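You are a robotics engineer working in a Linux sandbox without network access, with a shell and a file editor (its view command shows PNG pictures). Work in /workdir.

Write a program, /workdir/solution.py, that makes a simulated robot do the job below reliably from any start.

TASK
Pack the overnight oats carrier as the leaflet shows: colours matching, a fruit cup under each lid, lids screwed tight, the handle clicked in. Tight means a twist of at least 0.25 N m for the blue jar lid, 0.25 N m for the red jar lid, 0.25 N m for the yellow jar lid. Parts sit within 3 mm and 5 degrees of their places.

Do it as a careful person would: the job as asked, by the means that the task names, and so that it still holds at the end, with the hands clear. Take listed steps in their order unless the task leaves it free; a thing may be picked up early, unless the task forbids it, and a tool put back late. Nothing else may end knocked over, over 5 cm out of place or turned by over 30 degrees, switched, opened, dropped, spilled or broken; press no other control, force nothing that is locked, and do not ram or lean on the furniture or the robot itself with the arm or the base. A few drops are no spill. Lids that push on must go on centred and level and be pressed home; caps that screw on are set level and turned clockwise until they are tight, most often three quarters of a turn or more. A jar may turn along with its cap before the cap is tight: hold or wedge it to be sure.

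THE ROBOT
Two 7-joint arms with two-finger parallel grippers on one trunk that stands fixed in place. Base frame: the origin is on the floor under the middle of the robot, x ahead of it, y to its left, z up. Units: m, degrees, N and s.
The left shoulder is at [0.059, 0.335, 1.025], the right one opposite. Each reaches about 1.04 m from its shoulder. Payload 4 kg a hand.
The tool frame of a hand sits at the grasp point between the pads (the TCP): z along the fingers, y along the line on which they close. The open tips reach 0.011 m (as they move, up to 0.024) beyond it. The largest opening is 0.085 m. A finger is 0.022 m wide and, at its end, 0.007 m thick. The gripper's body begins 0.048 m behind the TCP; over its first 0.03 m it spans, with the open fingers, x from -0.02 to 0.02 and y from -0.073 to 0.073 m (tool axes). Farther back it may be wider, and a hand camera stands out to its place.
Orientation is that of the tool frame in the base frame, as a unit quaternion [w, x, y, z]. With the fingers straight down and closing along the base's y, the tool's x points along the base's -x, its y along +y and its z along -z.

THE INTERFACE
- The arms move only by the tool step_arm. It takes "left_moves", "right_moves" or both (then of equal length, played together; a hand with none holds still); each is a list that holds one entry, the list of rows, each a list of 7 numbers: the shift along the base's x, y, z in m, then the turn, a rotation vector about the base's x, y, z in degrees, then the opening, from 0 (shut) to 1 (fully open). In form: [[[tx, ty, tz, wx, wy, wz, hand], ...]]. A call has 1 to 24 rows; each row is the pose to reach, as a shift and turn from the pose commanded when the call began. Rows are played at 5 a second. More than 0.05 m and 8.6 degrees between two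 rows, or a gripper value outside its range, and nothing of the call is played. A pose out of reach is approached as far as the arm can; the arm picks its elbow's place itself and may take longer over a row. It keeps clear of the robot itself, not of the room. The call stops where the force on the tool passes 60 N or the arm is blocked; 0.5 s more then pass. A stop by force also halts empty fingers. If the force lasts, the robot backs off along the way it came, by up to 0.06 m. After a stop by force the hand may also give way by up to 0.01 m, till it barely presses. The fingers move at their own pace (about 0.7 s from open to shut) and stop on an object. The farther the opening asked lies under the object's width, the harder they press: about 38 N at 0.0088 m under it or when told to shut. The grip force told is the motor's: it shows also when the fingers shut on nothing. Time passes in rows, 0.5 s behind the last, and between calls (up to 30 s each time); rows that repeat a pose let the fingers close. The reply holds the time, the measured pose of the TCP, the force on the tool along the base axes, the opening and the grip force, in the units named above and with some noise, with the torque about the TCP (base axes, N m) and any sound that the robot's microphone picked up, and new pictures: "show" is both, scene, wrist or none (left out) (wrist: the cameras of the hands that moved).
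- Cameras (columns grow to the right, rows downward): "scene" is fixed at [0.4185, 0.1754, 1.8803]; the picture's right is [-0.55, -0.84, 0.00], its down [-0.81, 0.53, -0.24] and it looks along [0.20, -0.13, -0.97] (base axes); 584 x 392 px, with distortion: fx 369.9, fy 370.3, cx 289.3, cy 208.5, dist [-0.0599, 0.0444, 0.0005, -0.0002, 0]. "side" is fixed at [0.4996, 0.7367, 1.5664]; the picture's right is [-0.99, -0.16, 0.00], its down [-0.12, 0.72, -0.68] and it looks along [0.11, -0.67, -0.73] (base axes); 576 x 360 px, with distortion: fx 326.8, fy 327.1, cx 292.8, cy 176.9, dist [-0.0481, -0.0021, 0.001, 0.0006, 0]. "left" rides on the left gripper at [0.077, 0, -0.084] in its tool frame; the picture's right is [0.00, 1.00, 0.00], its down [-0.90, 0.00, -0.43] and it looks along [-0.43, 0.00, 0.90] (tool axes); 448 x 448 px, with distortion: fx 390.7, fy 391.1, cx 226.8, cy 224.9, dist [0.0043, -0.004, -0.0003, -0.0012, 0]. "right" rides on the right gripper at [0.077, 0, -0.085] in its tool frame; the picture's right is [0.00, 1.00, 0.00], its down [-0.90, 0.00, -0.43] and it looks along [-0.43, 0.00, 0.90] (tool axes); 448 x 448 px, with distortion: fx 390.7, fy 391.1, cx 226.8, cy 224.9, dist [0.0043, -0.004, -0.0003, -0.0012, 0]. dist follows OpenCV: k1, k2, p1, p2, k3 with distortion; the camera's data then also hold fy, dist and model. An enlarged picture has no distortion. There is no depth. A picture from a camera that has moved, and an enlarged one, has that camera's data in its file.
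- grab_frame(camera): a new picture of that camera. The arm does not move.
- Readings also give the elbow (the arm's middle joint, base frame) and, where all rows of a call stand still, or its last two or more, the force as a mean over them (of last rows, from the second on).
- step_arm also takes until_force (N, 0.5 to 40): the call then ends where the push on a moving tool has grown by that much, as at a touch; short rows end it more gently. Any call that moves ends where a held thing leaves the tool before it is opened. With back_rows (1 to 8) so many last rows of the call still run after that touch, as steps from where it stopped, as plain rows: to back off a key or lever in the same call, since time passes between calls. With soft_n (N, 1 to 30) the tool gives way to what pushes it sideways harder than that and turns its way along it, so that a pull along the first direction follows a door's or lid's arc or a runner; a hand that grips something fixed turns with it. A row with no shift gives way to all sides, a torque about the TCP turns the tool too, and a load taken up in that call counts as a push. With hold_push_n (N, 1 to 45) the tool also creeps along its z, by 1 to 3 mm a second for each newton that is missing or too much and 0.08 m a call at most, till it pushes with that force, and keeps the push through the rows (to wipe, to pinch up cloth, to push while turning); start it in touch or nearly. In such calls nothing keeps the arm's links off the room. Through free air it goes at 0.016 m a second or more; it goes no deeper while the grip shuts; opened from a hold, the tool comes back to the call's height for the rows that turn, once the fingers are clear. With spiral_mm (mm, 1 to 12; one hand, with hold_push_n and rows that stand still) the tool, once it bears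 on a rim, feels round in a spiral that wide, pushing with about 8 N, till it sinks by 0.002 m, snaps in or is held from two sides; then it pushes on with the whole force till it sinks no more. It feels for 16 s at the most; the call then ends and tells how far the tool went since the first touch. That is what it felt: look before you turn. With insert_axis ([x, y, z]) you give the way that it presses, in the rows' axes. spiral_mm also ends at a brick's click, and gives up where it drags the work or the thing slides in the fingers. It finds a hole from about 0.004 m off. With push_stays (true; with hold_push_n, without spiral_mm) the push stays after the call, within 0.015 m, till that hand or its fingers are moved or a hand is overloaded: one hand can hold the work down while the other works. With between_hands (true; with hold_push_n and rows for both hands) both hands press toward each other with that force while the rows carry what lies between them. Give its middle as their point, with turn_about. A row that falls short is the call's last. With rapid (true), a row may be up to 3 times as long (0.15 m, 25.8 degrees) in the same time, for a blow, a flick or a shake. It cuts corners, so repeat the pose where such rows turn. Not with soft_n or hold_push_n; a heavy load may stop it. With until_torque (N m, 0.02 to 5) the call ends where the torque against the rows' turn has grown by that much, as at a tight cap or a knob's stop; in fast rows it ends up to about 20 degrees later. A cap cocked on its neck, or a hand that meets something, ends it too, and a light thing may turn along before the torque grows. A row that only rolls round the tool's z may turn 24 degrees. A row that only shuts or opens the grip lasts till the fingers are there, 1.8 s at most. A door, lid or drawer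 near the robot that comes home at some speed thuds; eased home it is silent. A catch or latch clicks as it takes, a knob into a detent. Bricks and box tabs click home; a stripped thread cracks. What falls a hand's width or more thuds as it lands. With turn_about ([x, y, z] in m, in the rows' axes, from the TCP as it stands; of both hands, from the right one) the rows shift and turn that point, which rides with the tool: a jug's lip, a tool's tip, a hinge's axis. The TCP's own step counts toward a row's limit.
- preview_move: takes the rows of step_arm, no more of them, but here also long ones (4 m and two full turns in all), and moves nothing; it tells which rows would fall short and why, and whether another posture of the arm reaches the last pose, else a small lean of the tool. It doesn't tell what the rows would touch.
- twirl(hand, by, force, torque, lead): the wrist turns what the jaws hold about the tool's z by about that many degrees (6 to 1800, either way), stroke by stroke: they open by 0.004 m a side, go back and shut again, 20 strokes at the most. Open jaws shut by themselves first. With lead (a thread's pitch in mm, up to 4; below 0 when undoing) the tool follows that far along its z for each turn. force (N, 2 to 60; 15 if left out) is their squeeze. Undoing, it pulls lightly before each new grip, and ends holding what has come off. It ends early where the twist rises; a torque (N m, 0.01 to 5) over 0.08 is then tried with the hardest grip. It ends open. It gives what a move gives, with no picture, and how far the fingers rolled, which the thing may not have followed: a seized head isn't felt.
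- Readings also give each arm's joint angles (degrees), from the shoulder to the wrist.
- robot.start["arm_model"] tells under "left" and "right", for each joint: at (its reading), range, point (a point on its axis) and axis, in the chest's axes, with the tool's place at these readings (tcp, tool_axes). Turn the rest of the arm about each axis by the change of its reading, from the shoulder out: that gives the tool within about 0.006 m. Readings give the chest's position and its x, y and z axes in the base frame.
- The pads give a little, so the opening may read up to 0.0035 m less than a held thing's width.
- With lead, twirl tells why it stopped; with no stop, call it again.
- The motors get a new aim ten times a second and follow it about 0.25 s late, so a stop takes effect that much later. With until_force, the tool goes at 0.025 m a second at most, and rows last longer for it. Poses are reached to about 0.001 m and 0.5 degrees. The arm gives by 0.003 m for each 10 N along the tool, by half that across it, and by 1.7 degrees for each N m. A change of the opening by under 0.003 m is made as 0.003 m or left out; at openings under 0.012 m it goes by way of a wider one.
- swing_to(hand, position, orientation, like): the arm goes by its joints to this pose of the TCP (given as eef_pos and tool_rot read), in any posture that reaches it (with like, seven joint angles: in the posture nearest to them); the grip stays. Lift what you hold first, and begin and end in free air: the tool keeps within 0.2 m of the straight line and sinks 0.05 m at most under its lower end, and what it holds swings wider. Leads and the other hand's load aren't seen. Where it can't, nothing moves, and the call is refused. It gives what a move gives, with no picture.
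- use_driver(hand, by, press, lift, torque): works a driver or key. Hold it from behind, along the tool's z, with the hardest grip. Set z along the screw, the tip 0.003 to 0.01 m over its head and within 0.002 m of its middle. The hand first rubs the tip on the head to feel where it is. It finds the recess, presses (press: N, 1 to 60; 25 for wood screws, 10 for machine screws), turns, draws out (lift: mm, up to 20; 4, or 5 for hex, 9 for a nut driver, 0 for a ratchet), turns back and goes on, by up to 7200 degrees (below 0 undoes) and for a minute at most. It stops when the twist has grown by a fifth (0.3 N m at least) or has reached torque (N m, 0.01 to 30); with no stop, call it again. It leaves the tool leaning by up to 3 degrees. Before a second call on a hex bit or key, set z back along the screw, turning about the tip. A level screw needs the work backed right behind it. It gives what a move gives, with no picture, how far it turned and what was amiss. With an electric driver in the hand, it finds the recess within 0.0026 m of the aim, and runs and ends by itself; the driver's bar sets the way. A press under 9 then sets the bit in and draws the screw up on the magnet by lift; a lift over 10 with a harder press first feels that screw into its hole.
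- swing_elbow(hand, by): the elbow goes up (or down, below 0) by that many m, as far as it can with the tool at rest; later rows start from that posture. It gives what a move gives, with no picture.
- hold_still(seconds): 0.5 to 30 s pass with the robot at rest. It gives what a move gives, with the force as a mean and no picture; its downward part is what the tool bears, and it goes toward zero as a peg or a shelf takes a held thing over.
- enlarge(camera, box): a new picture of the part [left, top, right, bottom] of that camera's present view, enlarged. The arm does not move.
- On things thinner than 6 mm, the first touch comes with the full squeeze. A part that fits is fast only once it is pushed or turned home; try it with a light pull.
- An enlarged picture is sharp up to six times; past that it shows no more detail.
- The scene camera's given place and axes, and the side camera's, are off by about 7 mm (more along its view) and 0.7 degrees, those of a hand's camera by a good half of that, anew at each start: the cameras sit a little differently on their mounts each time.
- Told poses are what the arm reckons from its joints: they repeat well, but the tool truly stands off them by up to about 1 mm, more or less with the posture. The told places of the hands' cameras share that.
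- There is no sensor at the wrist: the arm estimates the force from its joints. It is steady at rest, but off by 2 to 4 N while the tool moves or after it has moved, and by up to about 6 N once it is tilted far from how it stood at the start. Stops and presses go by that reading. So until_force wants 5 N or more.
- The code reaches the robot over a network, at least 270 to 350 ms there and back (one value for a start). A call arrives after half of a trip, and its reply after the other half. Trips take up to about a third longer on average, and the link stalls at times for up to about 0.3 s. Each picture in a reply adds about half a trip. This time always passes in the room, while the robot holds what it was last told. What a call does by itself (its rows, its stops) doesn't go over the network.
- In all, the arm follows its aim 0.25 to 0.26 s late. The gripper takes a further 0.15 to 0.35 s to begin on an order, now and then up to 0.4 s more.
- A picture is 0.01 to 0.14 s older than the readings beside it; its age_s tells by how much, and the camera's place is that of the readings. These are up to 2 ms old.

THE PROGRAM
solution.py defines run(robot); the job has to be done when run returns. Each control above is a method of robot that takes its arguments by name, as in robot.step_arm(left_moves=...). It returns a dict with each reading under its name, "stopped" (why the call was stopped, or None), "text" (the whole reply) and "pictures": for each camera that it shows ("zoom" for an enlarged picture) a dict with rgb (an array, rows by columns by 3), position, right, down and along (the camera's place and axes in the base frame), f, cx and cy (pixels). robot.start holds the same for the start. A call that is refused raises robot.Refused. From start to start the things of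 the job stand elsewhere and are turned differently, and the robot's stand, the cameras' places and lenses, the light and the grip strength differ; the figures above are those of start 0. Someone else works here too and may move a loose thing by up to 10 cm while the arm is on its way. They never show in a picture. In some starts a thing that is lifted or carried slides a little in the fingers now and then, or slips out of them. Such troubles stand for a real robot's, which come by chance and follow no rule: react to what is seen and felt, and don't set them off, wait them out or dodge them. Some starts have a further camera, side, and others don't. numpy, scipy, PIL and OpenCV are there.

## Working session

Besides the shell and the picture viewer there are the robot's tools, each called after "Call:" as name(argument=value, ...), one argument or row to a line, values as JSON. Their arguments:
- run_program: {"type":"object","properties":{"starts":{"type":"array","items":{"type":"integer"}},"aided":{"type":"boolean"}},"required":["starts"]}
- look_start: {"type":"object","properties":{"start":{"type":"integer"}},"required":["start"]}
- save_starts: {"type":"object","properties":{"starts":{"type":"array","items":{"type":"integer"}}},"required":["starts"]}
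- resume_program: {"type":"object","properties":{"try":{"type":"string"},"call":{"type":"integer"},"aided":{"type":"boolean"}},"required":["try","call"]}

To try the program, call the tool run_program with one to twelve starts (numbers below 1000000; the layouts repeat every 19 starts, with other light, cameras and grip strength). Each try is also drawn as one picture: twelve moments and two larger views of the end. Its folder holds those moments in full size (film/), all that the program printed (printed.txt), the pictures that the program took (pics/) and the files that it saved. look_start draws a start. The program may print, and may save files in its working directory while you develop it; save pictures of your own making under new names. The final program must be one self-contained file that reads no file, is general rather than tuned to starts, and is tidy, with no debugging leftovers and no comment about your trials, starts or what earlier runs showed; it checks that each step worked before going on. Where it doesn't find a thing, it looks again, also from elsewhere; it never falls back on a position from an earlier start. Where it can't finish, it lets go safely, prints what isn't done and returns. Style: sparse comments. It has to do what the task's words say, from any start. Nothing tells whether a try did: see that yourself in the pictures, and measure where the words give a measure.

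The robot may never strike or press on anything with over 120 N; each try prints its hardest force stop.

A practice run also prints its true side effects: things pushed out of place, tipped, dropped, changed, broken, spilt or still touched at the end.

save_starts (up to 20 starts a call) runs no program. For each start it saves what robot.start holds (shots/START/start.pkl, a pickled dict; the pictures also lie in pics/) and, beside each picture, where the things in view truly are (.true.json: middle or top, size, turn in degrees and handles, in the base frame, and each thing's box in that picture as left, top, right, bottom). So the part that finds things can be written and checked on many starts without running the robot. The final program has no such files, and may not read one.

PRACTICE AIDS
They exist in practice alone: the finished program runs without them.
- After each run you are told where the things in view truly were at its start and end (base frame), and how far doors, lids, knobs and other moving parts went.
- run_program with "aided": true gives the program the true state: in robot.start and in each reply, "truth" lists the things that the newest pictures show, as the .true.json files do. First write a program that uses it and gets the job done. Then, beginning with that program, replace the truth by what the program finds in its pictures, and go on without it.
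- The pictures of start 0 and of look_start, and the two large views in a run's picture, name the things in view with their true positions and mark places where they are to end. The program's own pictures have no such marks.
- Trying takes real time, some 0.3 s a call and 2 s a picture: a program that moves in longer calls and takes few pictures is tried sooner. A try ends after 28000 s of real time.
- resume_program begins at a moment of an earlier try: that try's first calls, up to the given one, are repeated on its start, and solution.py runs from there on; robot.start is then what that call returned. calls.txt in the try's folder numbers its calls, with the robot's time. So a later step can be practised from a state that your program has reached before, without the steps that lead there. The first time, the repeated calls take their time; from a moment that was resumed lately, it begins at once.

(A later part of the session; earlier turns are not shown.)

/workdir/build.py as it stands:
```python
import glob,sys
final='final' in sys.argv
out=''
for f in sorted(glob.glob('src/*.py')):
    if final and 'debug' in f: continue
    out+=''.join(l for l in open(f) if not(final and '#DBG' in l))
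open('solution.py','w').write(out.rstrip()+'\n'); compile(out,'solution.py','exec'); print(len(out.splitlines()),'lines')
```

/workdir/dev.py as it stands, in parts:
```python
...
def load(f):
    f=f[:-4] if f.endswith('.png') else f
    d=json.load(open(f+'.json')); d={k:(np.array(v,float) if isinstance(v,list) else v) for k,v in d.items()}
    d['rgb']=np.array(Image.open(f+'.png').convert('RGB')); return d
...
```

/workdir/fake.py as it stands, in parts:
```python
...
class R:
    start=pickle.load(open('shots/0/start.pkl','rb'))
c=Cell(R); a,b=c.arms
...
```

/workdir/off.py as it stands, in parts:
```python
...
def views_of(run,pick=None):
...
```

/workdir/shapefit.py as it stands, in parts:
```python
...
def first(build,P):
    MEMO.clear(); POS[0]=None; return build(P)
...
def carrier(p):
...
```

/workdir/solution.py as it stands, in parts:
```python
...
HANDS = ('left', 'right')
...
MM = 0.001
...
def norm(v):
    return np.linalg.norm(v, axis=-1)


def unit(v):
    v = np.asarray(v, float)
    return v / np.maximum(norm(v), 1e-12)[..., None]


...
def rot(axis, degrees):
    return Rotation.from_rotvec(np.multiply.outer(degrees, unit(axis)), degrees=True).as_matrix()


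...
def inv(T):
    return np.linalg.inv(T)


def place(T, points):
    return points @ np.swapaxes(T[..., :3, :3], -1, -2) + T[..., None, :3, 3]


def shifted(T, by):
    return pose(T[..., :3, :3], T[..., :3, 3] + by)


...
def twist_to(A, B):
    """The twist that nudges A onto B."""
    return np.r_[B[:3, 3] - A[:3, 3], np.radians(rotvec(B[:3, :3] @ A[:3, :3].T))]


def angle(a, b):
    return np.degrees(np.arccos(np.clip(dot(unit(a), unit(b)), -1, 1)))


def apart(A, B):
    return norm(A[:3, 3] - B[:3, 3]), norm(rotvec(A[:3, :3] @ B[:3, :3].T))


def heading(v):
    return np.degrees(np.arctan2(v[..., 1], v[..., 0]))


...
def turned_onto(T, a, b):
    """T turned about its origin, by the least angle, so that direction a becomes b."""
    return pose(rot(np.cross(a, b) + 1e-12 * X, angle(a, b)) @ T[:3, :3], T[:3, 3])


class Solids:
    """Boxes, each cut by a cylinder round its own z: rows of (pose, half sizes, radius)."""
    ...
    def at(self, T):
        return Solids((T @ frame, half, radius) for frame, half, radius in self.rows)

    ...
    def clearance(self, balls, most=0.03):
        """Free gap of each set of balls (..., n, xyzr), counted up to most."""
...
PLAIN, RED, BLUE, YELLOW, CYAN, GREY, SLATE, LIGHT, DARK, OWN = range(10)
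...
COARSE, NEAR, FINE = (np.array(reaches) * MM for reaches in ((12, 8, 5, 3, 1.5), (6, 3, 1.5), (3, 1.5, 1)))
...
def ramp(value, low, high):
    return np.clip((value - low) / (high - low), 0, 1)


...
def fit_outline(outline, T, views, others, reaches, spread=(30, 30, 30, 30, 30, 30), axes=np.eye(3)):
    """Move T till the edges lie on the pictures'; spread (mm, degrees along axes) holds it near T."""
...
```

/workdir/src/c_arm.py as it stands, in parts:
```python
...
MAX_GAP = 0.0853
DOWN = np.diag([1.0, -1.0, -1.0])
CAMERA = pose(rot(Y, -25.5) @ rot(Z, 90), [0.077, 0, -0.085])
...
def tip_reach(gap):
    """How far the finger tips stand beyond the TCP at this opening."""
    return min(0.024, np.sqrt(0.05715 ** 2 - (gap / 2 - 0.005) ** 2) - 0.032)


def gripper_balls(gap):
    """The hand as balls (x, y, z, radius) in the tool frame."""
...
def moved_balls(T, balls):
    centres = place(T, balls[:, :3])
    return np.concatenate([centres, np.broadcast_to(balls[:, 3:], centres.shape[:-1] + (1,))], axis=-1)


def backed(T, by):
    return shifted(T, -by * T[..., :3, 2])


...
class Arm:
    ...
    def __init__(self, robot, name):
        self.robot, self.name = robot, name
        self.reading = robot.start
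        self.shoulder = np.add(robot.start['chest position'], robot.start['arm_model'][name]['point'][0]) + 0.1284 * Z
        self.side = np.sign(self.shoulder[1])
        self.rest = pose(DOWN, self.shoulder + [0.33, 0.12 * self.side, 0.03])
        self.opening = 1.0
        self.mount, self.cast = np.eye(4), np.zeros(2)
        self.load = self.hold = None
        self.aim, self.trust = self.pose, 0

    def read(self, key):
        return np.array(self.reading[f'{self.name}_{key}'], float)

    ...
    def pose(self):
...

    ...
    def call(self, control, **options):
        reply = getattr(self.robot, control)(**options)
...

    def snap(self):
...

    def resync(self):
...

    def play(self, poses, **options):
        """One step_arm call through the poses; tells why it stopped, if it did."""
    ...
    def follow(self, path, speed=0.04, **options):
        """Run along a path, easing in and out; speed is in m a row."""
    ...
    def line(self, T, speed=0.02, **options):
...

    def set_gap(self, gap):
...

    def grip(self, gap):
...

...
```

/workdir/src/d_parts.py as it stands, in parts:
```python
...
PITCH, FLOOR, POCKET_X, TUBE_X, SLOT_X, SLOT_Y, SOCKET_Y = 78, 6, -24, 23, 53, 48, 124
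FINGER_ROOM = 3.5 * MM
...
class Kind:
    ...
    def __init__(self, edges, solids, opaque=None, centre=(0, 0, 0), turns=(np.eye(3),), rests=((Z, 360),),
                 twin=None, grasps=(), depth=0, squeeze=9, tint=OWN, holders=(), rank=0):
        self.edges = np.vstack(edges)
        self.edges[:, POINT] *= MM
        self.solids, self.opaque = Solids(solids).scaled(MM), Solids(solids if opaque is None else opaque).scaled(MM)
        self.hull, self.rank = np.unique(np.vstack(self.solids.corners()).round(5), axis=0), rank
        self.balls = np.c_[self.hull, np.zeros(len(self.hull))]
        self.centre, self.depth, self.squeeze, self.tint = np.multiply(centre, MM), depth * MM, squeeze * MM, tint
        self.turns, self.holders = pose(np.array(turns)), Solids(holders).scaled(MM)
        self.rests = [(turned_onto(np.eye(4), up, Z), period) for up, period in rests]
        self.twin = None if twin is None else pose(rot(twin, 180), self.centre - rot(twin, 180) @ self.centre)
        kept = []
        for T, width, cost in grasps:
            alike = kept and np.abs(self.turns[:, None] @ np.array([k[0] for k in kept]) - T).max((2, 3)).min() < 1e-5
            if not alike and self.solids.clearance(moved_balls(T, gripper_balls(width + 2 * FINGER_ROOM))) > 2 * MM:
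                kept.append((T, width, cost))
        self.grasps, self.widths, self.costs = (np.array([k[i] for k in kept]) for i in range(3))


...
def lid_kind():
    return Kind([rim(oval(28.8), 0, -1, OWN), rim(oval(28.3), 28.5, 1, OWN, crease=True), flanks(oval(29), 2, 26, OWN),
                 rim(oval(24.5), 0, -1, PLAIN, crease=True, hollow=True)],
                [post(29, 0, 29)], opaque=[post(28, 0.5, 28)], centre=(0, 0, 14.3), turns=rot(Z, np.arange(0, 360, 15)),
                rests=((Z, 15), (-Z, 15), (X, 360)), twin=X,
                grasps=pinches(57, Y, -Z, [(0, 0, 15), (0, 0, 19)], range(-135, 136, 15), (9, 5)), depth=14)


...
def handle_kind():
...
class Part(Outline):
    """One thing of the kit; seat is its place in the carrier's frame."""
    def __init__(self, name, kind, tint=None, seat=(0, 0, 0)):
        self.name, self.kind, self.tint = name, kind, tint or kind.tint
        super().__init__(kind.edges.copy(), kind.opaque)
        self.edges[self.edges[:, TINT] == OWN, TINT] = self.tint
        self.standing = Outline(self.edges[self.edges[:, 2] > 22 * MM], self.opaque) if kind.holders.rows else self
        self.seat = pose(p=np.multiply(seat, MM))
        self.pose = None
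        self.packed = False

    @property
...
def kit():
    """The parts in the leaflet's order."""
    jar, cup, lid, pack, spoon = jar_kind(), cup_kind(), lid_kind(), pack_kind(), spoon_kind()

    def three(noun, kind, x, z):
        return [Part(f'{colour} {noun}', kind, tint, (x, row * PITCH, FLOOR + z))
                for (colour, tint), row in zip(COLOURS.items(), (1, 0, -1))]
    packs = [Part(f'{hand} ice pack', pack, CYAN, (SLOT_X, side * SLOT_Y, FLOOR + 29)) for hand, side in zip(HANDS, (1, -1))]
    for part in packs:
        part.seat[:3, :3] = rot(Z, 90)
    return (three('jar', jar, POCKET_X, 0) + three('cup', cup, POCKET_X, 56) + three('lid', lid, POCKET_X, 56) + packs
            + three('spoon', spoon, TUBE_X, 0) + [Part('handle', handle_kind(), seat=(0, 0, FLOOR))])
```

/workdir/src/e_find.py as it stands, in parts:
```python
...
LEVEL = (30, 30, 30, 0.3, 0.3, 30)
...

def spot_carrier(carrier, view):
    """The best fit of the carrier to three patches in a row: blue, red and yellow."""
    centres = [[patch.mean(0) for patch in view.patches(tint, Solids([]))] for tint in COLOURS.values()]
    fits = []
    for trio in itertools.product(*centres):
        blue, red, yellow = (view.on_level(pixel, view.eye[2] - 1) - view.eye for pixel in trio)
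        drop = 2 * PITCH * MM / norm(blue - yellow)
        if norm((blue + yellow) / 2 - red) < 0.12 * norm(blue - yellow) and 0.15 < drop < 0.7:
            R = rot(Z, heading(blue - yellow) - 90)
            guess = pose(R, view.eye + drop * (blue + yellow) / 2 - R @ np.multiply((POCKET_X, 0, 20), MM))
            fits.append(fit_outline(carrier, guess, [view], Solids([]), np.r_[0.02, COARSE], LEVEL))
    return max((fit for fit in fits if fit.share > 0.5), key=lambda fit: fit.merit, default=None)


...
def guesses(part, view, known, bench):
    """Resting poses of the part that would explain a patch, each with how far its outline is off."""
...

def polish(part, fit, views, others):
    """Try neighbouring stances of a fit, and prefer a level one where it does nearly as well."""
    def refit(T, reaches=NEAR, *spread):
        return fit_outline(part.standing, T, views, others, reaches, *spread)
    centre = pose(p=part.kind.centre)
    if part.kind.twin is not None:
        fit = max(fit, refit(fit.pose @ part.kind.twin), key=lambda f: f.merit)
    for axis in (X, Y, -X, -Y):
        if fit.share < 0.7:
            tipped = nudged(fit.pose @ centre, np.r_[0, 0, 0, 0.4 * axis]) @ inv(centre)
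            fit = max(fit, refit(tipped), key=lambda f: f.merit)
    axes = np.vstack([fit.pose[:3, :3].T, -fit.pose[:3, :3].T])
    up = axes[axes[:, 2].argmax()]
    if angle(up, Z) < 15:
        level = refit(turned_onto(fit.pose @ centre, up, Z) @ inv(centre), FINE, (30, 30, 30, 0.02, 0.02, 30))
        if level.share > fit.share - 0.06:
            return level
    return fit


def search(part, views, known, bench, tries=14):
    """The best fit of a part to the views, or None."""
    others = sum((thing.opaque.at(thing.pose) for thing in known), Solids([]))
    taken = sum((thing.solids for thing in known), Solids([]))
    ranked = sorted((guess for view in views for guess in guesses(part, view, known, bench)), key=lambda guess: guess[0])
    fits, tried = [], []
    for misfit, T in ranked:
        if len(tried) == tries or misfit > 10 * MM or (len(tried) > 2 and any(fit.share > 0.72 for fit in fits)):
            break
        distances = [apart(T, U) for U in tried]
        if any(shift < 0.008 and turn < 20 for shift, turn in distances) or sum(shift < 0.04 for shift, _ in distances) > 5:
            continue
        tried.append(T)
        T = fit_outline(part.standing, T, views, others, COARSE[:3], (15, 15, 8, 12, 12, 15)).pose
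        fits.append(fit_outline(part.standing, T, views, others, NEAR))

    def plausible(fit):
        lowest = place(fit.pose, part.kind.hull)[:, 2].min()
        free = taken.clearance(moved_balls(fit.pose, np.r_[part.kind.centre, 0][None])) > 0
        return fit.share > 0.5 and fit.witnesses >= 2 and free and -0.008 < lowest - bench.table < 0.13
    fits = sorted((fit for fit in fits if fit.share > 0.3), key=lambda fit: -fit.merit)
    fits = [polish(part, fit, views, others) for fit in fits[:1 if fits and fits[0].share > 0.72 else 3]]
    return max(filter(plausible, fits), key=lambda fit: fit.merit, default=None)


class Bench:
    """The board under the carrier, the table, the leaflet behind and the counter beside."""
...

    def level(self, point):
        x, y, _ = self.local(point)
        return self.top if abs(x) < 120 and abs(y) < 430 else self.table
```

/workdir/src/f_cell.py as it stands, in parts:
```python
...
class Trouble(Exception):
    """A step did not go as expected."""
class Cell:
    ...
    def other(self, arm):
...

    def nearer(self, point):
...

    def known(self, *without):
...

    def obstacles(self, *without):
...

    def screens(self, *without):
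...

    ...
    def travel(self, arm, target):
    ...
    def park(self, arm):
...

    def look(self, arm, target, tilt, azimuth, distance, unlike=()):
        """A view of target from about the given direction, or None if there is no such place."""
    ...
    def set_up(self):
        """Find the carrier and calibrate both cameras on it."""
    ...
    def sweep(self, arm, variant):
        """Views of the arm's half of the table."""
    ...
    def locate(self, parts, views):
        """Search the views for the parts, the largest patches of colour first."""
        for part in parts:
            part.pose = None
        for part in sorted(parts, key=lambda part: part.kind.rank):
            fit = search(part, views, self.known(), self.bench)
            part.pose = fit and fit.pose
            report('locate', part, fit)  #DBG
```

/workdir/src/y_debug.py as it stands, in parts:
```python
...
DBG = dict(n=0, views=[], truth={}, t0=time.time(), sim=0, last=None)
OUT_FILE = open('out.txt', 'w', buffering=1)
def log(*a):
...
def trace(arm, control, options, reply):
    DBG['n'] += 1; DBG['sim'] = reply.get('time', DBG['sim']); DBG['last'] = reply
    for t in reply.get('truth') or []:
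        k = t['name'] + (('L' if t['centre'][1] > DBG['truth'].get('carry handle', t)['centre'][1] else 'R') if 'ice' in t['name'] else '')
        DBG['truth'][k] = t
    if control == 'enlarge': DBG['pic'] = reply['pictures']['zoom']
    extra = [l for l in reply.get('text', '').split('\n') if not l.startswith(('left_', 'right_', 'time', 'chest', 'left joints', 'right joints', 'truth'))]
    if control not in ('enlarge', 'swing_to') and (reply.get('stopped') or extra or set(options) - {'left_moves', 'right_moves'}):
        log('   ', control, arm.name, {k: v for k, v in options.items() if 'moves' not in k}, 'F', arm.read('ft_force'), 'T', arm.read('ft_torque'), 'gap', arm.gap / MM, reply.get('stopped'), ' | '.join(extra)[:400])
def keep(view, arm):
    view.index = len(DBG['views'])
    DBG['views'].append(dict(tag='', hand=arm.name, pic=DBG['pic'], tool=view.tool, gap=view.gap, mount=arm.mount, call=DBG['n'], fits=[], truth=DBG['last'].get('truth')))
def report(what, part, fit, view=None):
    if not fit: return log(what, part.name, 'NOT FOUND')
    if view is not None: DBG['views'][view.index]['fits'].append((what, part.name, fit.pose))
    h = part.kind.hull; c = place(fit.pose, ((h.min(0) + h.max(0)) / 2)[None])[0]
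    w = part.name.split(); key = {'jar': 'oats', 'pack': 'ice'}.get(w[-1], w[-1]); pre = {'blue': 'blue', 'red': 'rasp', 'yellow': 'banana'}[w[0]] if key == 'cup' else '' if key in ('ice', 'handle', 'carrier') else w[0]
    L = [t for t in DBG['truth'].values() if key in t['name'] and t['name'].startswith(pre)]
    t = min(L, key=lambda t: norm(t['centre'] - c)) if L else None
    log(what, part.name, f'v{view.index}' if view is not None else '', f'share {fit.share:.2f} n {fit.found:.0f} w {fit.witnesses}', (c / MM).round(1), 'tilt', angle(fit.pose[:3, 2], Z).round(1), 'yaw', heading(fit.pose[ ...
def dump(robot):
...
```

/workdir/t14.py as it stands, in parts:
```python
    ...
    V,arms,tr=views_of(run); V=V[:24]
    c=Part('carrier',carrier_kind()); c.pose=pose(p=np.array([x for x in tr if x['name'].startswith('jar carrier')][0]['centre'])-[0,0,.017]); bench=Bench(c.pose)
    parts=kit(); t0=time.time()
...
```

```bash
cd /workdir && python3 - <<'EOF'
s=open('src/d_parts.py').read()
s=s.replace("""                kept.append((T, width, cost))
""","""                end_on = ramp(np.abs(unit((T @ CAMERA)[:3, 3])[2]), 0.9, 0.98)
                kept.append((T, width, cost + 1.5 * end_on))
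""")
s=s.replace("""        self.pose = None
        self.packed = False
""","""        self.pose = self.base = None
        self.packed = False
""")
a=s.index("    return (three('jar'")
s=s[:a]+'''    jars, cups, lids = three('jar', jar, POCKET_X, 0), three('cup', cup, POCKET_X, 56), three('lid', lid, POCKET_X, 56)
    for part, base in zip(cups + lids, jars + jars):
        part.base = base
    return jars + cups + lids + packs + three('spoon', spoon, TUBE_X, 0) + [Part('handle', handle_kind(), seat=(0, 0, FLOOR))]


'''
open('src/d_parts.py','w').write(s)

s=open('src/f_cell.py').read()
s=s.replace('''        """Search the views for the parts, the largest patches of colour first."""''','''        """Search the views for the parts, the most distinct shapes first."""''')
s+='''
    def study(self, point, distance=0.26, azimuths=(-50, 50)):
        """Oblique views of a point."""
        views = []
        for arm in self.nearer(point):
            if len(views) < 2:
                self.park(self.other(arm))
                for azimuth in azimuths:
                    view = self.look(arm, point, 35, heading(point - arm.shoulder) + azimuth, distance, views)
                    views += [view] if view else []
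        return views

    def missing(self):
        return [part for part in self.parts if part.pose is None]

    def hunt(self, views=(), near=None):
        """Look for the missing parts: at promising patches, round a point, then everywhere."""
        for variant in range(4):
            self.locate(self.missing(), views)
            for part in self.missing():
                spots = []
                for _, T in ranked_guesses(part, views, self.known(), self.bench):
                    if part.pose is None and len(spots) < 3 and all(norm(T[:3, 3] - spot) > 0.08 for spot in spots):
                        spots.append(place(T, part.kind.centre[None])[0])
                        self.locate([part], self.study(spots[-1], azimuths=(-80, 0, 80)))
            if not self.missing() or variant == 3:
                return
            if near is not None and variant == 0:
                views = self.study(near, 0.36, (-80, 0, 80))
            else:
                views = [view for arm in self.arms for view in self.sweep(arm, variant)]

    def inspect(self, part):
        """Measure a loose part from close by, and find again whatever has been moved round it."""
        for attempt in range(3):
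            if part.pose is None:
                self.hunt()
            if part.pose is None:
                break
            near = part.middle
            views = self.study(near, azimuths=np.add((-50, 50), 40 * attempt))
            moved = []
            for thing in self.known(self.carrier):
                if not thing.packed and norm(thing.middle - near) < 0.2:
                    others = self.screens(thing)
                    fit = fit_outline(thing.standing, thing.pose, views, others, NEAR, (6, 6, 6, 10, 10, 10))
                    if thing is part and fit.share > 0.3:
                        fit = polish(part, fit, views, others)
                        report('inspect', part, fit, views[-1])  #DBG
                    if thing is part and fit.share > 0.66:
                        part.pose = fit.pose
                    elif thing is part or (fit.due > 40 and fit.share < 0.3):
                        log('moved?', thing.name, fit.share, fit.due)  #DBG
                        moved.append(thing)
            self.locate(moved, views)
            if not self.missing():
                return
            self.hunt(near=near)
        if part.pose is None:
            raise Trouble('it was not found')

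    def track(self, views):
        """Follow the carrier, which slides easily, and what is packed in it; tells whether it was seen."""
        others = self.screens(self.carrier)
        start = pose(self.carrier.pose[:3, :3], [*self.carrier.pose[:2, 3], self.bench.top])
        for reaches in (FINE, NEAR, COARSE):
            fit = fit_outline(self.carrier, start, views, others, reaches, (10, 10, 0.5, 0.05, 0.05, 5))
            report('track', self.carrier, fit, views[-1])  #DBG
            if fit.share > 0.55 and fit.found > 15:
                self.move_carrier(fit.pose)
                return True
        return False

    def move_carrier(self, T):
        self.carrier.pose = turned_onto(T, T[:3, 2], Z)
        for part in self.parts:
            if part.packed:
                part.pose = self.carrier.pose @ part.seat

    def find_carrier(self):
        """Measure the carrier with an empty hand, wherever it has gone."""
        for distance in (0.3, 0.4, 0.45):
            views = self.study(self.carrier.middle, distance)
            if self.track(views):
                return
            for view in views:
                fit = spot_carrier(self.carrier, view, self.parts)
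                if fit:
                    self.move_carrier(fit.pose)
                    if self.track(views):
                        return
        raise Trouble('the carrier was not found')


'''
open('src/f_cell.py','w').write(s)

s=open('src/e_find.py').read()
s=s.replace("""    ranked = sorted((guess for view in views for guess in guesses(part, view, known, bench)), key=lambda guess: guess[0])
""","").replace("for misfit, T in ranked:","for misfit, T in ranked_guesses(part, views, known, bench):")
s=s.replace("def polish(","""def ranked_guesses(part, views, known, bench):
    return sorted((guess for view in views for guess in guesses(part, view, known, bench)), key=lambda guess: guess[0])


def polish(""")
s=s.replace("def spot_carrier(carrier, view):","def spot_carrier(carrier, view, parts=()):")
s=s.replace("""            fits.append(fit_outline(carrier, guess, [view], Solids([]), np.r_[0.02, COARSE], LEVEL))""","""            packed = sum((part.opaque.at(guess @ part.seat) for part in parts if part.packed), Solids([]))
            fits.append(fit_outline(carrier, guess, [view], packed, np.r_[0.02, COARSE], LEVEL))""")
s=s.replace("""    def level(self, point):""","""    def bears(self, points):
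        \"\"\"Whether the points all lie over the board, or all over the table in front of it.\"\"\"
        x, y, _ = place(inv(self.pose), points).T / MM
        return np.abs(y).max() < 420 and (np.abs(x).max() < 115 or -196 < x.min() < x.max() < -123)

    def level(self, point):""")
open('src/e_find.py','w').write(s)
EOF
cat > src/g_plan.py <<'EOF'
# ---------------------------------------------------------------- choosing grasps

STAND_OFF = 0.07
REGRASP = 3.0


def effort(arm, tools, widths, obstacles):
    """The cost of bringing the open hand to each tool pose; infinite where it can't be done."""
    lean = angle(tools[..., :3, 2], -Z)
    strain = np.max([arm.strain(T) for T in (tools, backed(tools, STAND_OFF), shifted(tools, 0.04 * Z))], axis=0)
    room = np.where((lean < 70) & (strain < 1), 8 * MM, 0)
    for width, back in itertools.product(np.unique(widths), (0, 0.02, 0.045)):
        left = (room > 1.5 * MM) & (widths == width)
        if left.any():
            balls = moved_balls(backed(tools[left], back), gripper_balls(width + 2 * FINGER_ROOM))
            room[left] = np.minimum(room[left], obstacles.clearance(balls, 8 * MM))
    return np.where(room > 1.5 * MM, strain ** 2 + (lean / 55) ** 2 + 2 * (1 - room / (8 * MM)) ** 2, np.inf)


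def stages(part, bench, obstacles):
    """Poses in which the part may be set down on its way."""
    kind = part.kind
    grid = [(x, y) for x in (-70, 0, 60) for y in range(-380, 381, 20)] + [(-160, y) for y in range(-300, 301, 20)]
    spots = np.array([bench.spot(x, y) for x, y in grid])
    things = Solids(obstacles.rows[2:])
    spots = spots[things.clearance(np.c_[spots + 0.02 * Z, np.zeros(len(spots))][:, None], 0.1) > 0.058]
    chosen = []
    for aim in (part.middle, bench.spot(-160, 0), bench.spot(-70, 200), bench.spot(-70, -200)):
        chosen += [spot for spot in sorted(spots, key=lambda spot: norm(spot - aim))
                   if all(norm(spot - other) > 0.05 for other in chosen)][:1]
    for spot, (rest, period) in itertools.product(chosen, kind.rests[bool(kind.holders.rows):]):
        for yaw in range(0, period, 45):
            T = pose(rot(Z, yaw)) @ rest
            T[:2, 3] = spot[:2] - place(T, kind.centre[None])[0, :2]
            T[2, 3] = bench.level(spot) - place(T, kind.hull)[:, 2].min()
            if bench.bears(place(T, kind.hull)) and things.clearance(moved_balls(T, kind.balls)) > 0.012:
                yield T


class Planner:
    """Finds the cheapest chain of grasps that takes a part to its seat."""

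    def __init__(self, cell, part, jitter):
        self.cell, self.part, self.kind = cell, part, part.kind
        self.obstacles = cell.obstacles(part)
        self.costs = self.kind.costs + jitter * np.random.default_rng(int(jitter * 10)).random((2, len(self.kind.costs)))
        self.targets, self.onward = [None], self.table(cell.seat(part)).min(1)[None]

    def table(self, T):
        """The effort of holding the part at pose T, by arm, turn and grasp."""
        tools = T @ self.kind.turns[:, None] @ self.kind.grasps
        return np.array([effort(arm, tools, self.kind.widths, self.obstacles) for arm in self.cell.arms])

    def add_stages(self):
        self.targets += stages(self.part, self.cell.bench, self.obstacles)
        tables = np.array([self.onward[0]] + [self.table(T).min(1) for T in self.targets[1:]])
        self.values = np.r_[0, np.full(len(tables) - 1, np.inf)]
        for _ in range(4):
            self.onward = tables + self.values[:, None, None]
            self.values[1:] = REGRASP + (tables[1:] + self.onward.min(0) + self.costs).min((1, 2))

    def first_leg(self):
        """The arm, turn and grasp to pick with, and where to put the part (None: its seat)."""
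        table = self.table(self.part.pose)
        if (table.min(1) + self.onward[0] + self.costs).min() > REGRASP + 2:
            self.add_stages()
        total = table.min(1) + self.onward + self.costs
        target, arm, grasp = np.unravel_index(total.argmin(), total.shape)
        log('plan', self.part.name, HANDS[arm], 'target', target, 'of', len(self.targets), 'cost', total.min(), 'pick', table[arm, :, grasp].min(), 'g', self.kind.costs[grasp], self.kind.grasps[grasp][:3, 3] / MM, angle(self.kind.grasps[grasp][:3, 2], -Z))  #DBG
        if np.isinf(total.min()):
            raise Trouble('no grasp reaches it')
        return self.cell.arms[arm], table[arm, :, grasp].argmin(), grasp, self.targets[target]

    def resting_place(self, arm):
        """The best stage for a part that is in the hand."""
        self.add_stages()
        costs = [effort(arm, T @ self.kind.turns @ inv(arm.hold), arm.width, self.obstacles).min() + min(value, 30)
                 for T, value in zip(self.targets[1:], self.values[1:])]
        if np.isinf(min(costs, default=np.inf)):
            raise Trouble('there is no place to set it down')
        return self.targets[1 + np.argmin(costs)]


EOF
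cat > src/h_pack.py <<'EOF'
# ---------------------------------------------------------------- packing

TOUCH = 7
HOVER = 0.01


class Packer(Cell):
    """The steps of the job."""

    def seat(self, part):
        T = self.carrier.pose @ part.seat
        if part.base:
            T[:2, 3] = part.base.pose[:2, 3]
        return T

    def misplaced(self, part):
        """How far a part is from its seat: across, up, and turned."""
        seat = self.seat(part)
        offset = place(inv(seat), part.pose[None, :3, 3])[0]
        turn = min(apart(seat @ turn, part.pose)[1] for turn in part.kind.turns)
        return norm(offset[:2]), offset[2], angle(part.pose[:3, 2], Z) if len(part.kind.turns) > 8 else turn

    def check_grip(self, arm):
        if arm.gap < max(arm.width - 4.5 * MM, arm.opening * MAX_GAP + 0.6 * MM):
            raise Trouble('it is not in the hand')

    def pick(self, arm, part, turn, grasp):
        kind = part.kind
        part.pose = part.pose @ kind.turns[turn]
        arm.width, grasp = kind.widths[grasp], kind.grasps[grasp]
        self.park(self.other(arm))
        arm.set_gap(arm.width + 2 * FINGER_ROOM)
        self.travel(arm, backed(part.pose @ grasp, STAND_OFF))
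        view = arm.snap()
        fit = fit_outline(part.standing, part.pose, [view], self.screens(part), FINE, (1, 1, 0.6, 0.7, 0.7, 1))
        report('pick', part, fit, view)  #DBG
        if fit.share < 0.35:
            raise Trouble('it has moved')
        part.pose = fit.pose
        tool = part.pose @ grasp
        if arm.follow(np.array([backed(tool, STAND_OFF - 0.01), tool]), 0.005, until_force=TOUCH + 2):
            raise Trouble('the fingers met something')
        arm.grip(arm.width - kind.squeeze)
        log('gripped', arm.gap / MM, arm.read('finger_force'), arm.read('ft_force'))  #DBG
        self.check_grip(arm)
        if arm.gap > arm.width + 3 * MM:
            raise Trouble('the fingers closed on something else')
        arm.load, arm.hold = part, inv(arm.pose) @ part.pose
        arm.hold[1, 3] = inv(grasp)[1, 3]
        rise = kind.depth + HOVER + max(self.bench.top - place(part.pose, kind.hull)[:, 2].min(), 0)
        if arm.line(shifted(arm.aim, rise * Z), 0.01):
            raise Trouble('it could not be lifted')

    def sense_hold(self, arm):
        """Measure how the part sits in the fingers; gives the view."""
        self.check_grip(arm)
        part, view = arm.load, arm.snap()
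        start, others = view.tool @ arm.hold, self.screens(part)
        fit = fit_outline(part, start, [view], others, FINE, (1.5, 0.4, 0.7, 0.6, 1.5, 0.6), view.tool[:3, :3])
        report('hold', part, fit, view)  #DBG
        if fit.share < 0.7:
            slid = fit_outline(part, start, [view], others, COARSE, (10, 1, 10, 2, 12, 2), view.tool[:3, :3])
            report('slid', part, slid, view)  #DBG
            fit = slid if slid.share > fit.share + 0.1 else fit
        log('   hold change', twist_to(arm.hold, inv(view.tool) @ fit.pose) * np.r_[[1000] * 3, [57.3] * 3])  #DBG
        if fit.share > 0.4:
            arm.hold = inv(view.tool) @ fit.pose
        part.pose = view.tool @ arm.hold
        return view

    def put(self, arm, stage):
        """Lower the held part onto a stage, or else into its seat, and let go."""
        part, kind = arm.load, arm.load.kind

        def target():
            return self.seat(part) if stage is None else stage
        self.sense_hold(arm)
        costs = effort(arm, target() @ kind.turns @ inv(arm.hold), arm.width, self.obstacles(part))
        if np.isinf(costs.min()):
            raise Trouble('it is not held in a way that fits')
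        turn, height = kind.turns[costs.argmin()], HOVER + kind.depth * (stage is None)
        self.travel(arm, shifted(target() @ turn @ inv(arm.hold), (height + 0.012) * Z))
        for attempt in range(3):
            for _ in range(3):
                arm.line(shifted(target() @ turn @ inv(arm.hold), height * Z), 0.01)
                view = self.sense_hold(arm)
                if stage is None and not self.track([view]):
                    raise Trouble('the carrier is not where it was')
                tool = target() @ turn @ inv(arm.hold)
                shift, tilt = apart(shifted(tool, height * Z), view.tool)
                log('   align', shift / MM, tilt)  #DBG
                if shift < 2 * MM and tilt < 2:
                    break
            path = np.array([shifted(tool, (height - HOVER / 2) * Z), shifted(tool, -1.5 * MM * Z)])
            arm.follow(path, 0.002, until_force=TOUCH)
            left = arm.pose[2, 3] - tool[2, 3]
            log('   descent', part.name, 'left', left / MM, 'xy', (arm.pose - tool)[:2, 3] / MM)  #DBG
            if left > kind.slack and attempt and stage is None:
                arm.play([arm.aim] * 5, hold_push_n=10, spiral_mm=3, insert_axis=[0, 0, -1])
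                left = arm.pose[2, 3] - tool[2, 3]
                log('   spiral', part.name, 'left', left / MM, 'xy', (arm.pose - tool)[:2, 3] / MM)  #DBG
            self.check_grip(arm)
            if left < kind.slack:
                return self.release(arm)
            arm.line(shifted(arm.aim, (height - left) * Z), 0.01)
        raise Trouble('it does not go in')

    def release(self, arm):
        if arm.load:
            arm.load.pose, arm.load = arm.pose @ arm.hold, None
        arm.grip(arm.width + 2 * FINGER_ROOM)
        arm.line(backed(arm.aim, STAND_OFF))

    def verify(self, arm, part):
        """See whether the part sits in its seat; from then on it goes with the carrier."""
        views = [arm.snap()]
        for again in (False, True):
            if again:
                views = self.study(self.seat(part)[:3, 3], 0.24)
            fit = fit_outline(part.standing, part.pose, views, self.screens(part), NEAR, (2, 2, 1, 1.5, 1.5, 2))
            report('verify', part, fit, views[-1])  #DBG
            if self.track(views) and fit.share > 0.5:
                part.pose = fit.pose
                across, up, turn = self.misplaced(part)
                log('   seated', across / MM, up / MM, turn)  #DBG
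                if across < 2.6 * MM and abs(up) < part.kind.slack and turn < 4.5:
                    part.seat, part.packed = inv(self.carrier.pose) @ part.pose, True
                    return

    def screw(self, lid):
        axis = pose(p=lid.pose[:3, 3])
        tools = axis @ pose(rot(Z, np.arange(0, 360, 15)) @ DOWN, (0, 0, 0.010 + tip_reach(0.057)))
        costs = np.array([effort(arm, tools, 0.057, self.obstacles(lid)) for arm in self.arms])
        hand, k = np.unravel_index(costs.argmin(), costs.shape)
        arm, tool = self.arms[hand], tools[k]
        log('screw', arm.name, costs.min())  #DBG
        self.park(self.other(arm))
        arm.width = 0.057
        arm.set_gap(arm.width + 2 * FINGER_ROOM)
        self.travel(arm, backed(tool, STAND_OFF))
        view = arm.snap()
        fit = fit_outline(lid, lid.pose, [view], self.screens(lid), FINE, (1, 1, 0.6, 0.7, 0.7, 1))
        report('screw', lid, fit, view)  #DBG
        tool[:2, 3] = fit.pose[:2, 3]
        arm.follow(np.array([backed(tool, STAND_OFF - 0.01), tool]), 0.005, until_force=TOUCH + 2)
        arm.call('twirl', hand=arm.name, by=720, force=15, torque=0.1, lead=3)
        arm.resync()
        self.release(arm)
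        view = arm.snap()
        self.track([view])
        report('screwed', lid, fit_outline(lid, lid.pose, [view], self.screens(lid), NEAR, (3, 3, 3, 3, 3, 1)), view)  #DBG

    def pack(self, part):
        for attempt in range(4):
            self.inspect(part)
            arm, turn, grasp, stage = Planner(self, part, 0.4 * attempt).first_leg()
            self.pick(arm, part, turn, grasp)
            self.put(arm, stage)
            if stage is None:
                self.verify(arm, part)
            if part.packed:
                return
        raise Trouble('it could not be packed')

    def work(self):
        self.hunt(self.set_up())
        self.bench.unseen = Solids([])
        for part in self.known():
            self.bench.furniture += part.kind.holders.at(part.pose)
        packs = [part for part in self.known() if part.tint == CYAN]
        for part, T in zip(packs, sorted((part.pose for part in packs), key=lambda T: -T[1, 3])):
            part.pose = T
        for part in self.parts:
            self.pack(part)
            if 'lid' in part.name:
                self.screw(part)


EOF
cat > src/z_run.py <<'EOF'
def run(robot):
    trace(None, 'swing_to', {}, robot.start); DBG['n'] = 0  #DBG
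    try:
        Packer(robot).work()
    except Exception:
        import traceback; log(traceback.format_exc()[-900:])
    finally:
        dump(robot)
EOF
python3 - <<'EOF'
s=open('/workdir/src/d_parts.py').read()
s=s.replace("holders=(), rank=0):","holders=(), rank=0, slack=3):").replace("        self.turns, self.holders =","        self.slack = slack * MM\n        self.turns, self.holders =")
s=s.replace("range(-135, 136, 15), (9, 5)), depth=14)","range(-135, 136, 15), (9, 5)), depth=28, slack=7)")
open('/workdir/src/d_parts.py','w').write(s)
s=open('/workdir/src/c_arm.py').read()
s=s.replace("        self.load = self.hold = None\n","        self.load = self.hold = None\n        self.width = 0.0\n")
open('/workdir/src/c_arm.py','w').write(s)
s=open('/workdir/src/y_debug.py').read()
s=s.replace("pic=DBG['pic'],","pic={**DBG['pic'], 'rgb': cv2.imencode('.png', DBG['pic']['rgb'])[1].tobytes()},")
s=s.replace("(c / MM).round(1), 'tilt'","(c / MM).round(1), 'tilt'")
open('/workdir/src/y_debug.py','w').write(s)
EOF
python3 build.py
cat > plan_test.py <<'EOF'
"planning dry run on surveyed poses"
import pickle,sys
exec(open('solution.py').read().replace("open('out.txt', 'w', buffering=1)","sys.stdout"))
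import off
class R: start=pickle.load(open('shots/0/start.pkl','rb'))
for run in sys.argv[1:]:
    V,arms,tr=off.views_of(run); V=V[:24]
    c=Packer(R); c.carrier.pose=pose(p=np.array([x for x in tr if x['name'].startswith('jar carrier')][0]['centre'])-[0,0,.017]); c.bench=Bench(c.carrier.pose)
    import os
    f=f'/tmp/{run}.pk'
    if os.path.exists(f):
        for p,T in zip(c.parts,pickle.load(open(f,'rb'))): p.pose=T
    else:
        c.locate(c.parts,V); pickle.dump([p.pose for p in c.parts],open(f,'wb'))
    c.bench.unseen=Solids([])
    for p in c.known(): c.bench.furniture+=p.kind.holders.at(p.pose)
    packs = [part for part in c.known() if part.tint == CYAN]
    for part, T in zip(packs, sorted((part.pose for part in packs), key=lambda T: -T[1, 3])): part.pose = T
    for p in c.parts:
        try:
            for k in range(4):
                arm,t,g,st=Planner(c,p,0).first_leg()
                if st is None: break
                p.pose=st; print('   stage',st[:3,3],angle(st[:3,2],Z))
        except Trouble as e: print(e)
        p.pose=c.seat(p); p.packed=True
EOF
python3 plan_test.py 011_start0 011_start10 | grep -v locate
```

```text
1456 lines
[0 0s 21] plan blue jar left target 0 of 1 cost 1.46 pick 0.27 g 1.0 [-1.43  0.   47.35] 15.0
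[0 0s 21] plan red jar left target 22 of 44 cost 4.99 pick 0.03 g 0.0 [-5.54  0.   34.  ] 90.0
   stage [0.66 0.15 0.78] 89.99999999999999
[0 0s 21] plan red jar right target 0 of 1 cost 1.96 pick 0.72 g 0.57 [-13.81   0.    56.16] 45.0
[0 0s 21] plan yellow jar right target 0 of 1 cost 1.88 pick 0.3 g 0.23 [-4.79  0.   50.77] 60.0
[0 0s 21] plan blue cup left target 0 of 1 cost 0.87 pick 0.6 g 0.02 [-6.31  0.   38.31] 15.0
[0 0s 22] plan red cup left target 0 of 1 cost 0.39 pick 0.07 g 0.02 [-6.31  0.   38.31] 15.0
[0 0s 22] plan yellow cup left target 0 of 1 cost 0.71 pick 0.09 g 0.02 [-6.31  0.   38.31] 15.0
[0 0s 22] plan blue lid right target 0 of 1 cost 0.38 pick 0.19 g 0.07 [-2.87  0.   29.72] 15.0
[0 0s 22] plan red lid right target 0 of 1 cost 0.18 pick 0.11 g 0.0 [-2.87  0.   25.72] 15.0
[0 0s 22] plan yellow lid right target 0 of 1 cost 0.0 pick 0.0 g 0.0 [ 0.    0.   26.09] 0.0
[0 0s 22] plan left ice pack left target 0 of 1 cost 1.01 pick 0.07 g 0.57 [ 0.    1.72 12.42] 15.0
[0 0s 22] plan right ice pack right target 0 of 1 cost 1.11 pick 0.15 g 0.88 [ 0.    1.72 20.42] 15.0
[0 0s 22] plan blue spoon right target 0 of 1 cost 1.61 pick 0.49 g 0.08 [  0.    -4.79 106.16] 20.0
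[0 0s 22] plan red spoon right target 0 of 1 cost 1.37 pick 0.43 g 0.08 [  0.    -2.43 106.79] 10.0
[0 0s 22] plan yellow spoon right target 0 of 1 cost 1.06 pick 0.35 g 0.08 [  0.    -2.43 106.79] 10.0
[0 0s 22] plan handle right target 0 of 1 cost 1.03 pick 0.54 g 0.22 [ -3.86  -4.1  145.6 ] 27.99
[0 0s 40] plan blue jar left target 11 of 40 cost 5.21 pick 0.0 g 0.33 [-15.54   0.    34.  ] 90.0
   stage [0.54 0.31 0.76] 89.99999999999999
[0 0s 40] plan blue jar right target 0 of 1 cost 1.88 pick 0.74 g 0.47 [-13.81   0.    50.16] 45.0
[0 0s 40] plan red jar left target 0 of 1 cost 1.9 pick 0.24 g 1.59 [-5.95  0.   56.49] 15.0
[0 0s 41] plan yellow jar left target 17 of 34 cost 5.76 pick 0.0 g 0.33 [-15.54   0.    34.  ] 90.0
   stage [0.54 0.37 0.76] 89.99999999999999
[0 0s 41] plan yellow jar right target 0 of 1 cost 2.43 pick 0.72 g 0.47 [-13.81   0.    50.16] 45.0
[0 0s 41] plan blue cup left target 0 of 1 cost 0.11 pick 0.0 g 0.02 [ 0.   0.  39.4] 0.0
[0 0s 41] plan red cup left target 0 of 1 cost 0.25 pick 0.11 g 0.02 [ 0.   0.  39.4] 0.0
[0 0s 41] plan yellow cup left target 0 of 1 cost 0.34 pick 0.07 g 0.02 [-6.31  0.   38.31] 15.0
[0 0s 41] plan blue lid right target 0 of 1 cost 0.42 pick 0.03 g 0.0 [-5.55  0.   24.61] 30.0
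[0 0s 41] plan red lid right target 0 of 1 cost 0.75 pick 0.38 g 0.07 [-5.55  0.   28.61] 30.0
[0 0s 42] plan yellow lid right target 0 of 1 cost 1.31 pick 1.13 g 0.07 [-2.87  0.   29.72] 15.0
[0 0s 42] plan left ice pack left target 0 of 1 cost 0.62 pick 0.0 g 0.1 [ 0.  0. 30.] 0.0
[0 0s 42] plan right ice pack left target 0 of 1 cost 0.9 pick 0.1 g 0.57 [ 0.    1.72 12.42] 15.0
[0 0s 42] plan blue spoon right target 0 of 1 cost 2.57 pick 0.64 g 0.08 [  0.    -9.   103.72] 40.0
[0 0s 42] plan red spoon right target 0 of 1 cost 1.92 pick 0.47 g 0.08 [  0.    -7.   105.12] 30.0
[0 0s 42] plan yellow spoon right target 0 of 1 cost 1.58 pick 0.49 g 0.08 [  0.    -4.79 106.16] 20.0
[0 0s 42] plan handle left target 0 of 1 cost 0.91 pick 0.42 g 0.22 [ -3.86   4.1  145.6 ] 27.99
```

Call:
run_program(
  starts=[6,0,12],
  aided=true,
)

```text
start 6: the program ran to its end; ended at 308 s after 133 calls; force stops 0; side effects: none; picture: runs/012_start6/film.png
truly, at the start (base frame, m): blue oats jar middle [0.778, 0.201, 0.789], turned -170.0 degrees; blueberry cup middle [0.818, 0.293, 0.767], turned -99.0 degrees; blue picnic spoon middle [0.715, -0.25, 0.806], turned -90.0 degrees; red oats jar middle [0.612, 0.4, 0.789], turned -117.0 degrees; raspberry cup middle [0.72, 0.291, 0.767], turned -2.0 degrees; red picnic spoon middle [0.715, -0.305, 0.806], turned -90.0 degrees; yellow oats jar middle [0.675, 0.208, 0.789], turned -122.0 degrees; banana cup middle [0.709, 0.388, 0.767], turned 147.0 degrees; yellow picnic spoon middle [0.715, -0.195, 0.806], turned -90.0 degrees; ice pack middle [0.684, -0.423, 0.783], turned 6.0 degrees; ice pack middle [0.599, 0.285, 0.783], turned 105.0 degrees; blue jar lid middle [0.582, -0.285, 0.768], turned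 150.0 degrees; red jar lid middle [0.625, -0.2, 0.768], turned -90.0 degrees; yellow jar lid middle [0.81, -0.199, 0.768], turned -24.0 degrees; carry handle middle [0.8, 0.0, 0.826], turned -90.0 degrees; jar carrier middle [0.661, 0.0, 0.771], turned -90.0 degrees
truly, at the end (base frame, m): blue oats jar middle [0.637, 0.078, 0.795], turned 180.0 degrees; blueberry cup middle [0.638, 0.077, 0.829], turned -29.0 degrees; blue picnic spoon middle [0.715, -0.25, 0.806], turned -90.0 degrees; red oats jar middle [0.637, 0.0, 0.795], turned -90.0 degrees; raspberry cup middle [0.721, 0.282, 0.767], turned -13.0 degrees; red picnic spoon middle [0.715, -0.305, 0.806], turned -90.0 degrees; yellow oats jar middle [0.637, -0.078, 0.795], turned -90.0 degrees; banana cup middle [0.709, 0.388, 0.767], turned 147.0 degrees; yellow picnic spoon middle [0.715, -0.195, 0.806], turned -90.0 degrees; ice pack middle [0.684, -0.423, 0.783], turned 6.0 degrees; ice pack middle [0.599, 0.285, 0.783], turned 105.0 degrees; blue jar lid middle [0.582, -0.285, 0.768], turned 150.0 degrees; red jar lid middle [0.625, -0.2, 0.768], turned -90.0 degrees; yellow jar lid middle [0.81, -0.199, 0.768], turned -24.0 degrees; carry handle middle [0.8, 0.0, 0.826], turned -90.0 degrees; jar carrier middle [0.661, 0.0, 0.771], turned -90.0 degrees

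start 0: the program ran to its end; ended at 701 s after 248 calls; force stops 0; side effects: jars lid2 is still touched; picture: runs/012_start0/film.png
truly, at the start (base frame, m): blue oats jar middle [0.807, 0.309, 0.789], turned 173.0 degrees; blueberry cup middle [0.811, 0.194, 0.767], turned -117.0 degrees; blue picnic spoon middle [0.715, -0.3, 0.806], turned -90.0 degrees; red oats jar middle [0.69, 0.454, 0.765], turned -105.0 degrees; raspberry cup middle [0.71, 0.23, 0.767], turned -90.0 degrees; red picnic spoon middle [0.715, -0.355, 0.806], turned -90.0 degrees; yellow oats jar middle [0.506, 0.115, 0.765], turned -170.0 degrees; banana cup middle [0.71, 0.31, 0.767], turned -90.0 degrees; yellow picnic spoon middle [0.715, -0.245, 0.806], turned -90.0 degrees; ice pack middle [0.773, -0.372, 0.783], turned -93.0 degrees; ice pack middle [0.619, 0.32, 0.783], turned 10.0 degrees; blue jar lid middle [0.763, -0.477, 0.768], turned -92.0 degrees; red jar lid middle [0.568, -0.317, 0.764], turned 73.0 degrees; yellow jar lid middle [0.671, -0.436, 0.768], turned 120.0 degrees; carry handle middle [0.8, -0.05, 0.826], turned -90.0 degrees; jar carrier middle [0.661, -0.05, 0.771], turned -90.0 degrees
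truly, at the end (base frame, m): blue oats jar middle [0.637, 0.028, 0.795], turned 178.0 degrees; blueberry cup middle [0.637, 0.029, 0.829], turned -112.0 degrees; blue picnic spoon middle [0.715, -0.3, 0.806], turned -90.0 degrees; red oats jar middle [0.634, -0.05, 0.795], turned -94.0 degrees; raspberry cup middle [0.634, -0.051, 0.829], turned -127.0 degrees; red picnic spoon middle [0.715, -0.355, 0.806], turned -90.0 degrees; yellow oats jar middle [0.632, -0.127, 0.795], turned -92.0 degrees; banana cup middle [0.632, -0.126, 0.829], turned -118.0 degrees; yellow picnic spoon middle [0.715, -0.245, 0.806], turned -90.0 degrees; ice pack middle [0.773, -0.372, 0.783], turned -93.0 degrees; ice pack middle [0.619, 0.32, 0.783], turned 10.0 degrees; blue jar lid middle [0.637, 0.028, 0.83], turned 128.0 degrees; red jar lid middle [0.634, -0.05, 0.83], turned 137.0 degrees; yellow jar lid middle [0.719, -0.418, 0.768], turned 118.0 degrees; carry handle middle [0.8, -0.05, 0.826], turned -90.0 degrees; jar carrier middle [0.658, -0.051, 0.771], turned -93.0 degrees

start 12: the program ran to its end; ended at 816 s after 294 calls; force stops 0; side effects: jars ice0 is still touched; picture: runs/012_start12/film.png
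truly, at the start (base frame, m): blue oats jar middle [0.815, 0.382, 0.789], turned -148.0 degrees; blueberry cup middle [0.698, 0.214, 0.767], turned -70.0 degrees; blue picnic spoon middle [0.715, -0.25, 0.806], turned -90.0 degrees; red oats jar middle [0.637, 0.412, 0.789], turned -125.0 degrees; raspberry cup middle [0.694, 0.294, 0.767], turned -2.0 degrees; red picnic spoon middle [0.715, -0.305, 0.806], turned -90.0 degrees; yellow oats jar middle [0.625, 0.2, 0.789], turned -90.0 degrees; banana cup middle [0.71, 0.36, 0.767], turned -90.0 degrees; yellow picnic spoon middle [0.715, -0.195, 0.806], turned -90.0 degrees; ice pack middle [0.658, -0.399, 0.783], turned -130.0 degrees; ice pack middle [0.814, 0.229, 0.783], turned -32.0 degrees; blue jar lid middle [0.584, -0.344, 0.768], turned 6.0 degrees; red jar lid middle [0.608, -0.206, 0.768], turned 131.0 degrees; yellow jar lid middle [0.773, -0.317, 0.768], turned 92.0 degrees; carry handle middle [0.8, 0.0, 0.826], turned -90.0 degrees; jar carrier middle [0.661, 0.0, 0.771], turned -90.0 degrees
truly, at the end (base frame, m): blue oats jar middle [0.652, 0.077, 0.795], turned 76.0 degrees; blueberry cup middle [0.651, 0.077, 0.829], turned -74.0 degrees; blue picnic spoon middle [0.715, -0.25, 0.806], turned -90.0 degrees; red oats jar middle [0.634, 0.001, 0.795], turned 167.0 degrees; raspberry cup middle [0.634, 0.001, 0.829], turned -55.0 degrees; red picnic spoon middle [0.715, -0.305, 0.806], turned -90.0 degrees; yellow oats jar middle [0.618, -0.075, 0.795], turned 76.0 degrees; banana cup middle [0.618, -0.075, 0.829], turned -35.0 degrees; yellow picnic spoon middle [0.715, -0.195, 0.806], turned -90.0 degrees; ice pack middle [0.7, -0.063, 0.819], turned -103.0 degrees; ice pack middle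 [0.721, 0.03, 0.789], turned 77.0 degrees; blue jar lid middle [0.652, 0.077, 0.83], turned 31.0 degrees; red jar lid middle [0.634, 0.001, 0.83], turned -45.0 degrees; yellow jar lid middle [0.618, -0.075, 0.83], turned 26.0 degrees; carry handle middle [0.8, 0.0, 0.826], turned -90.0 degrees; jar carrier middle [0.659, -0.005, 0.771], turned -103.0 degrees
```

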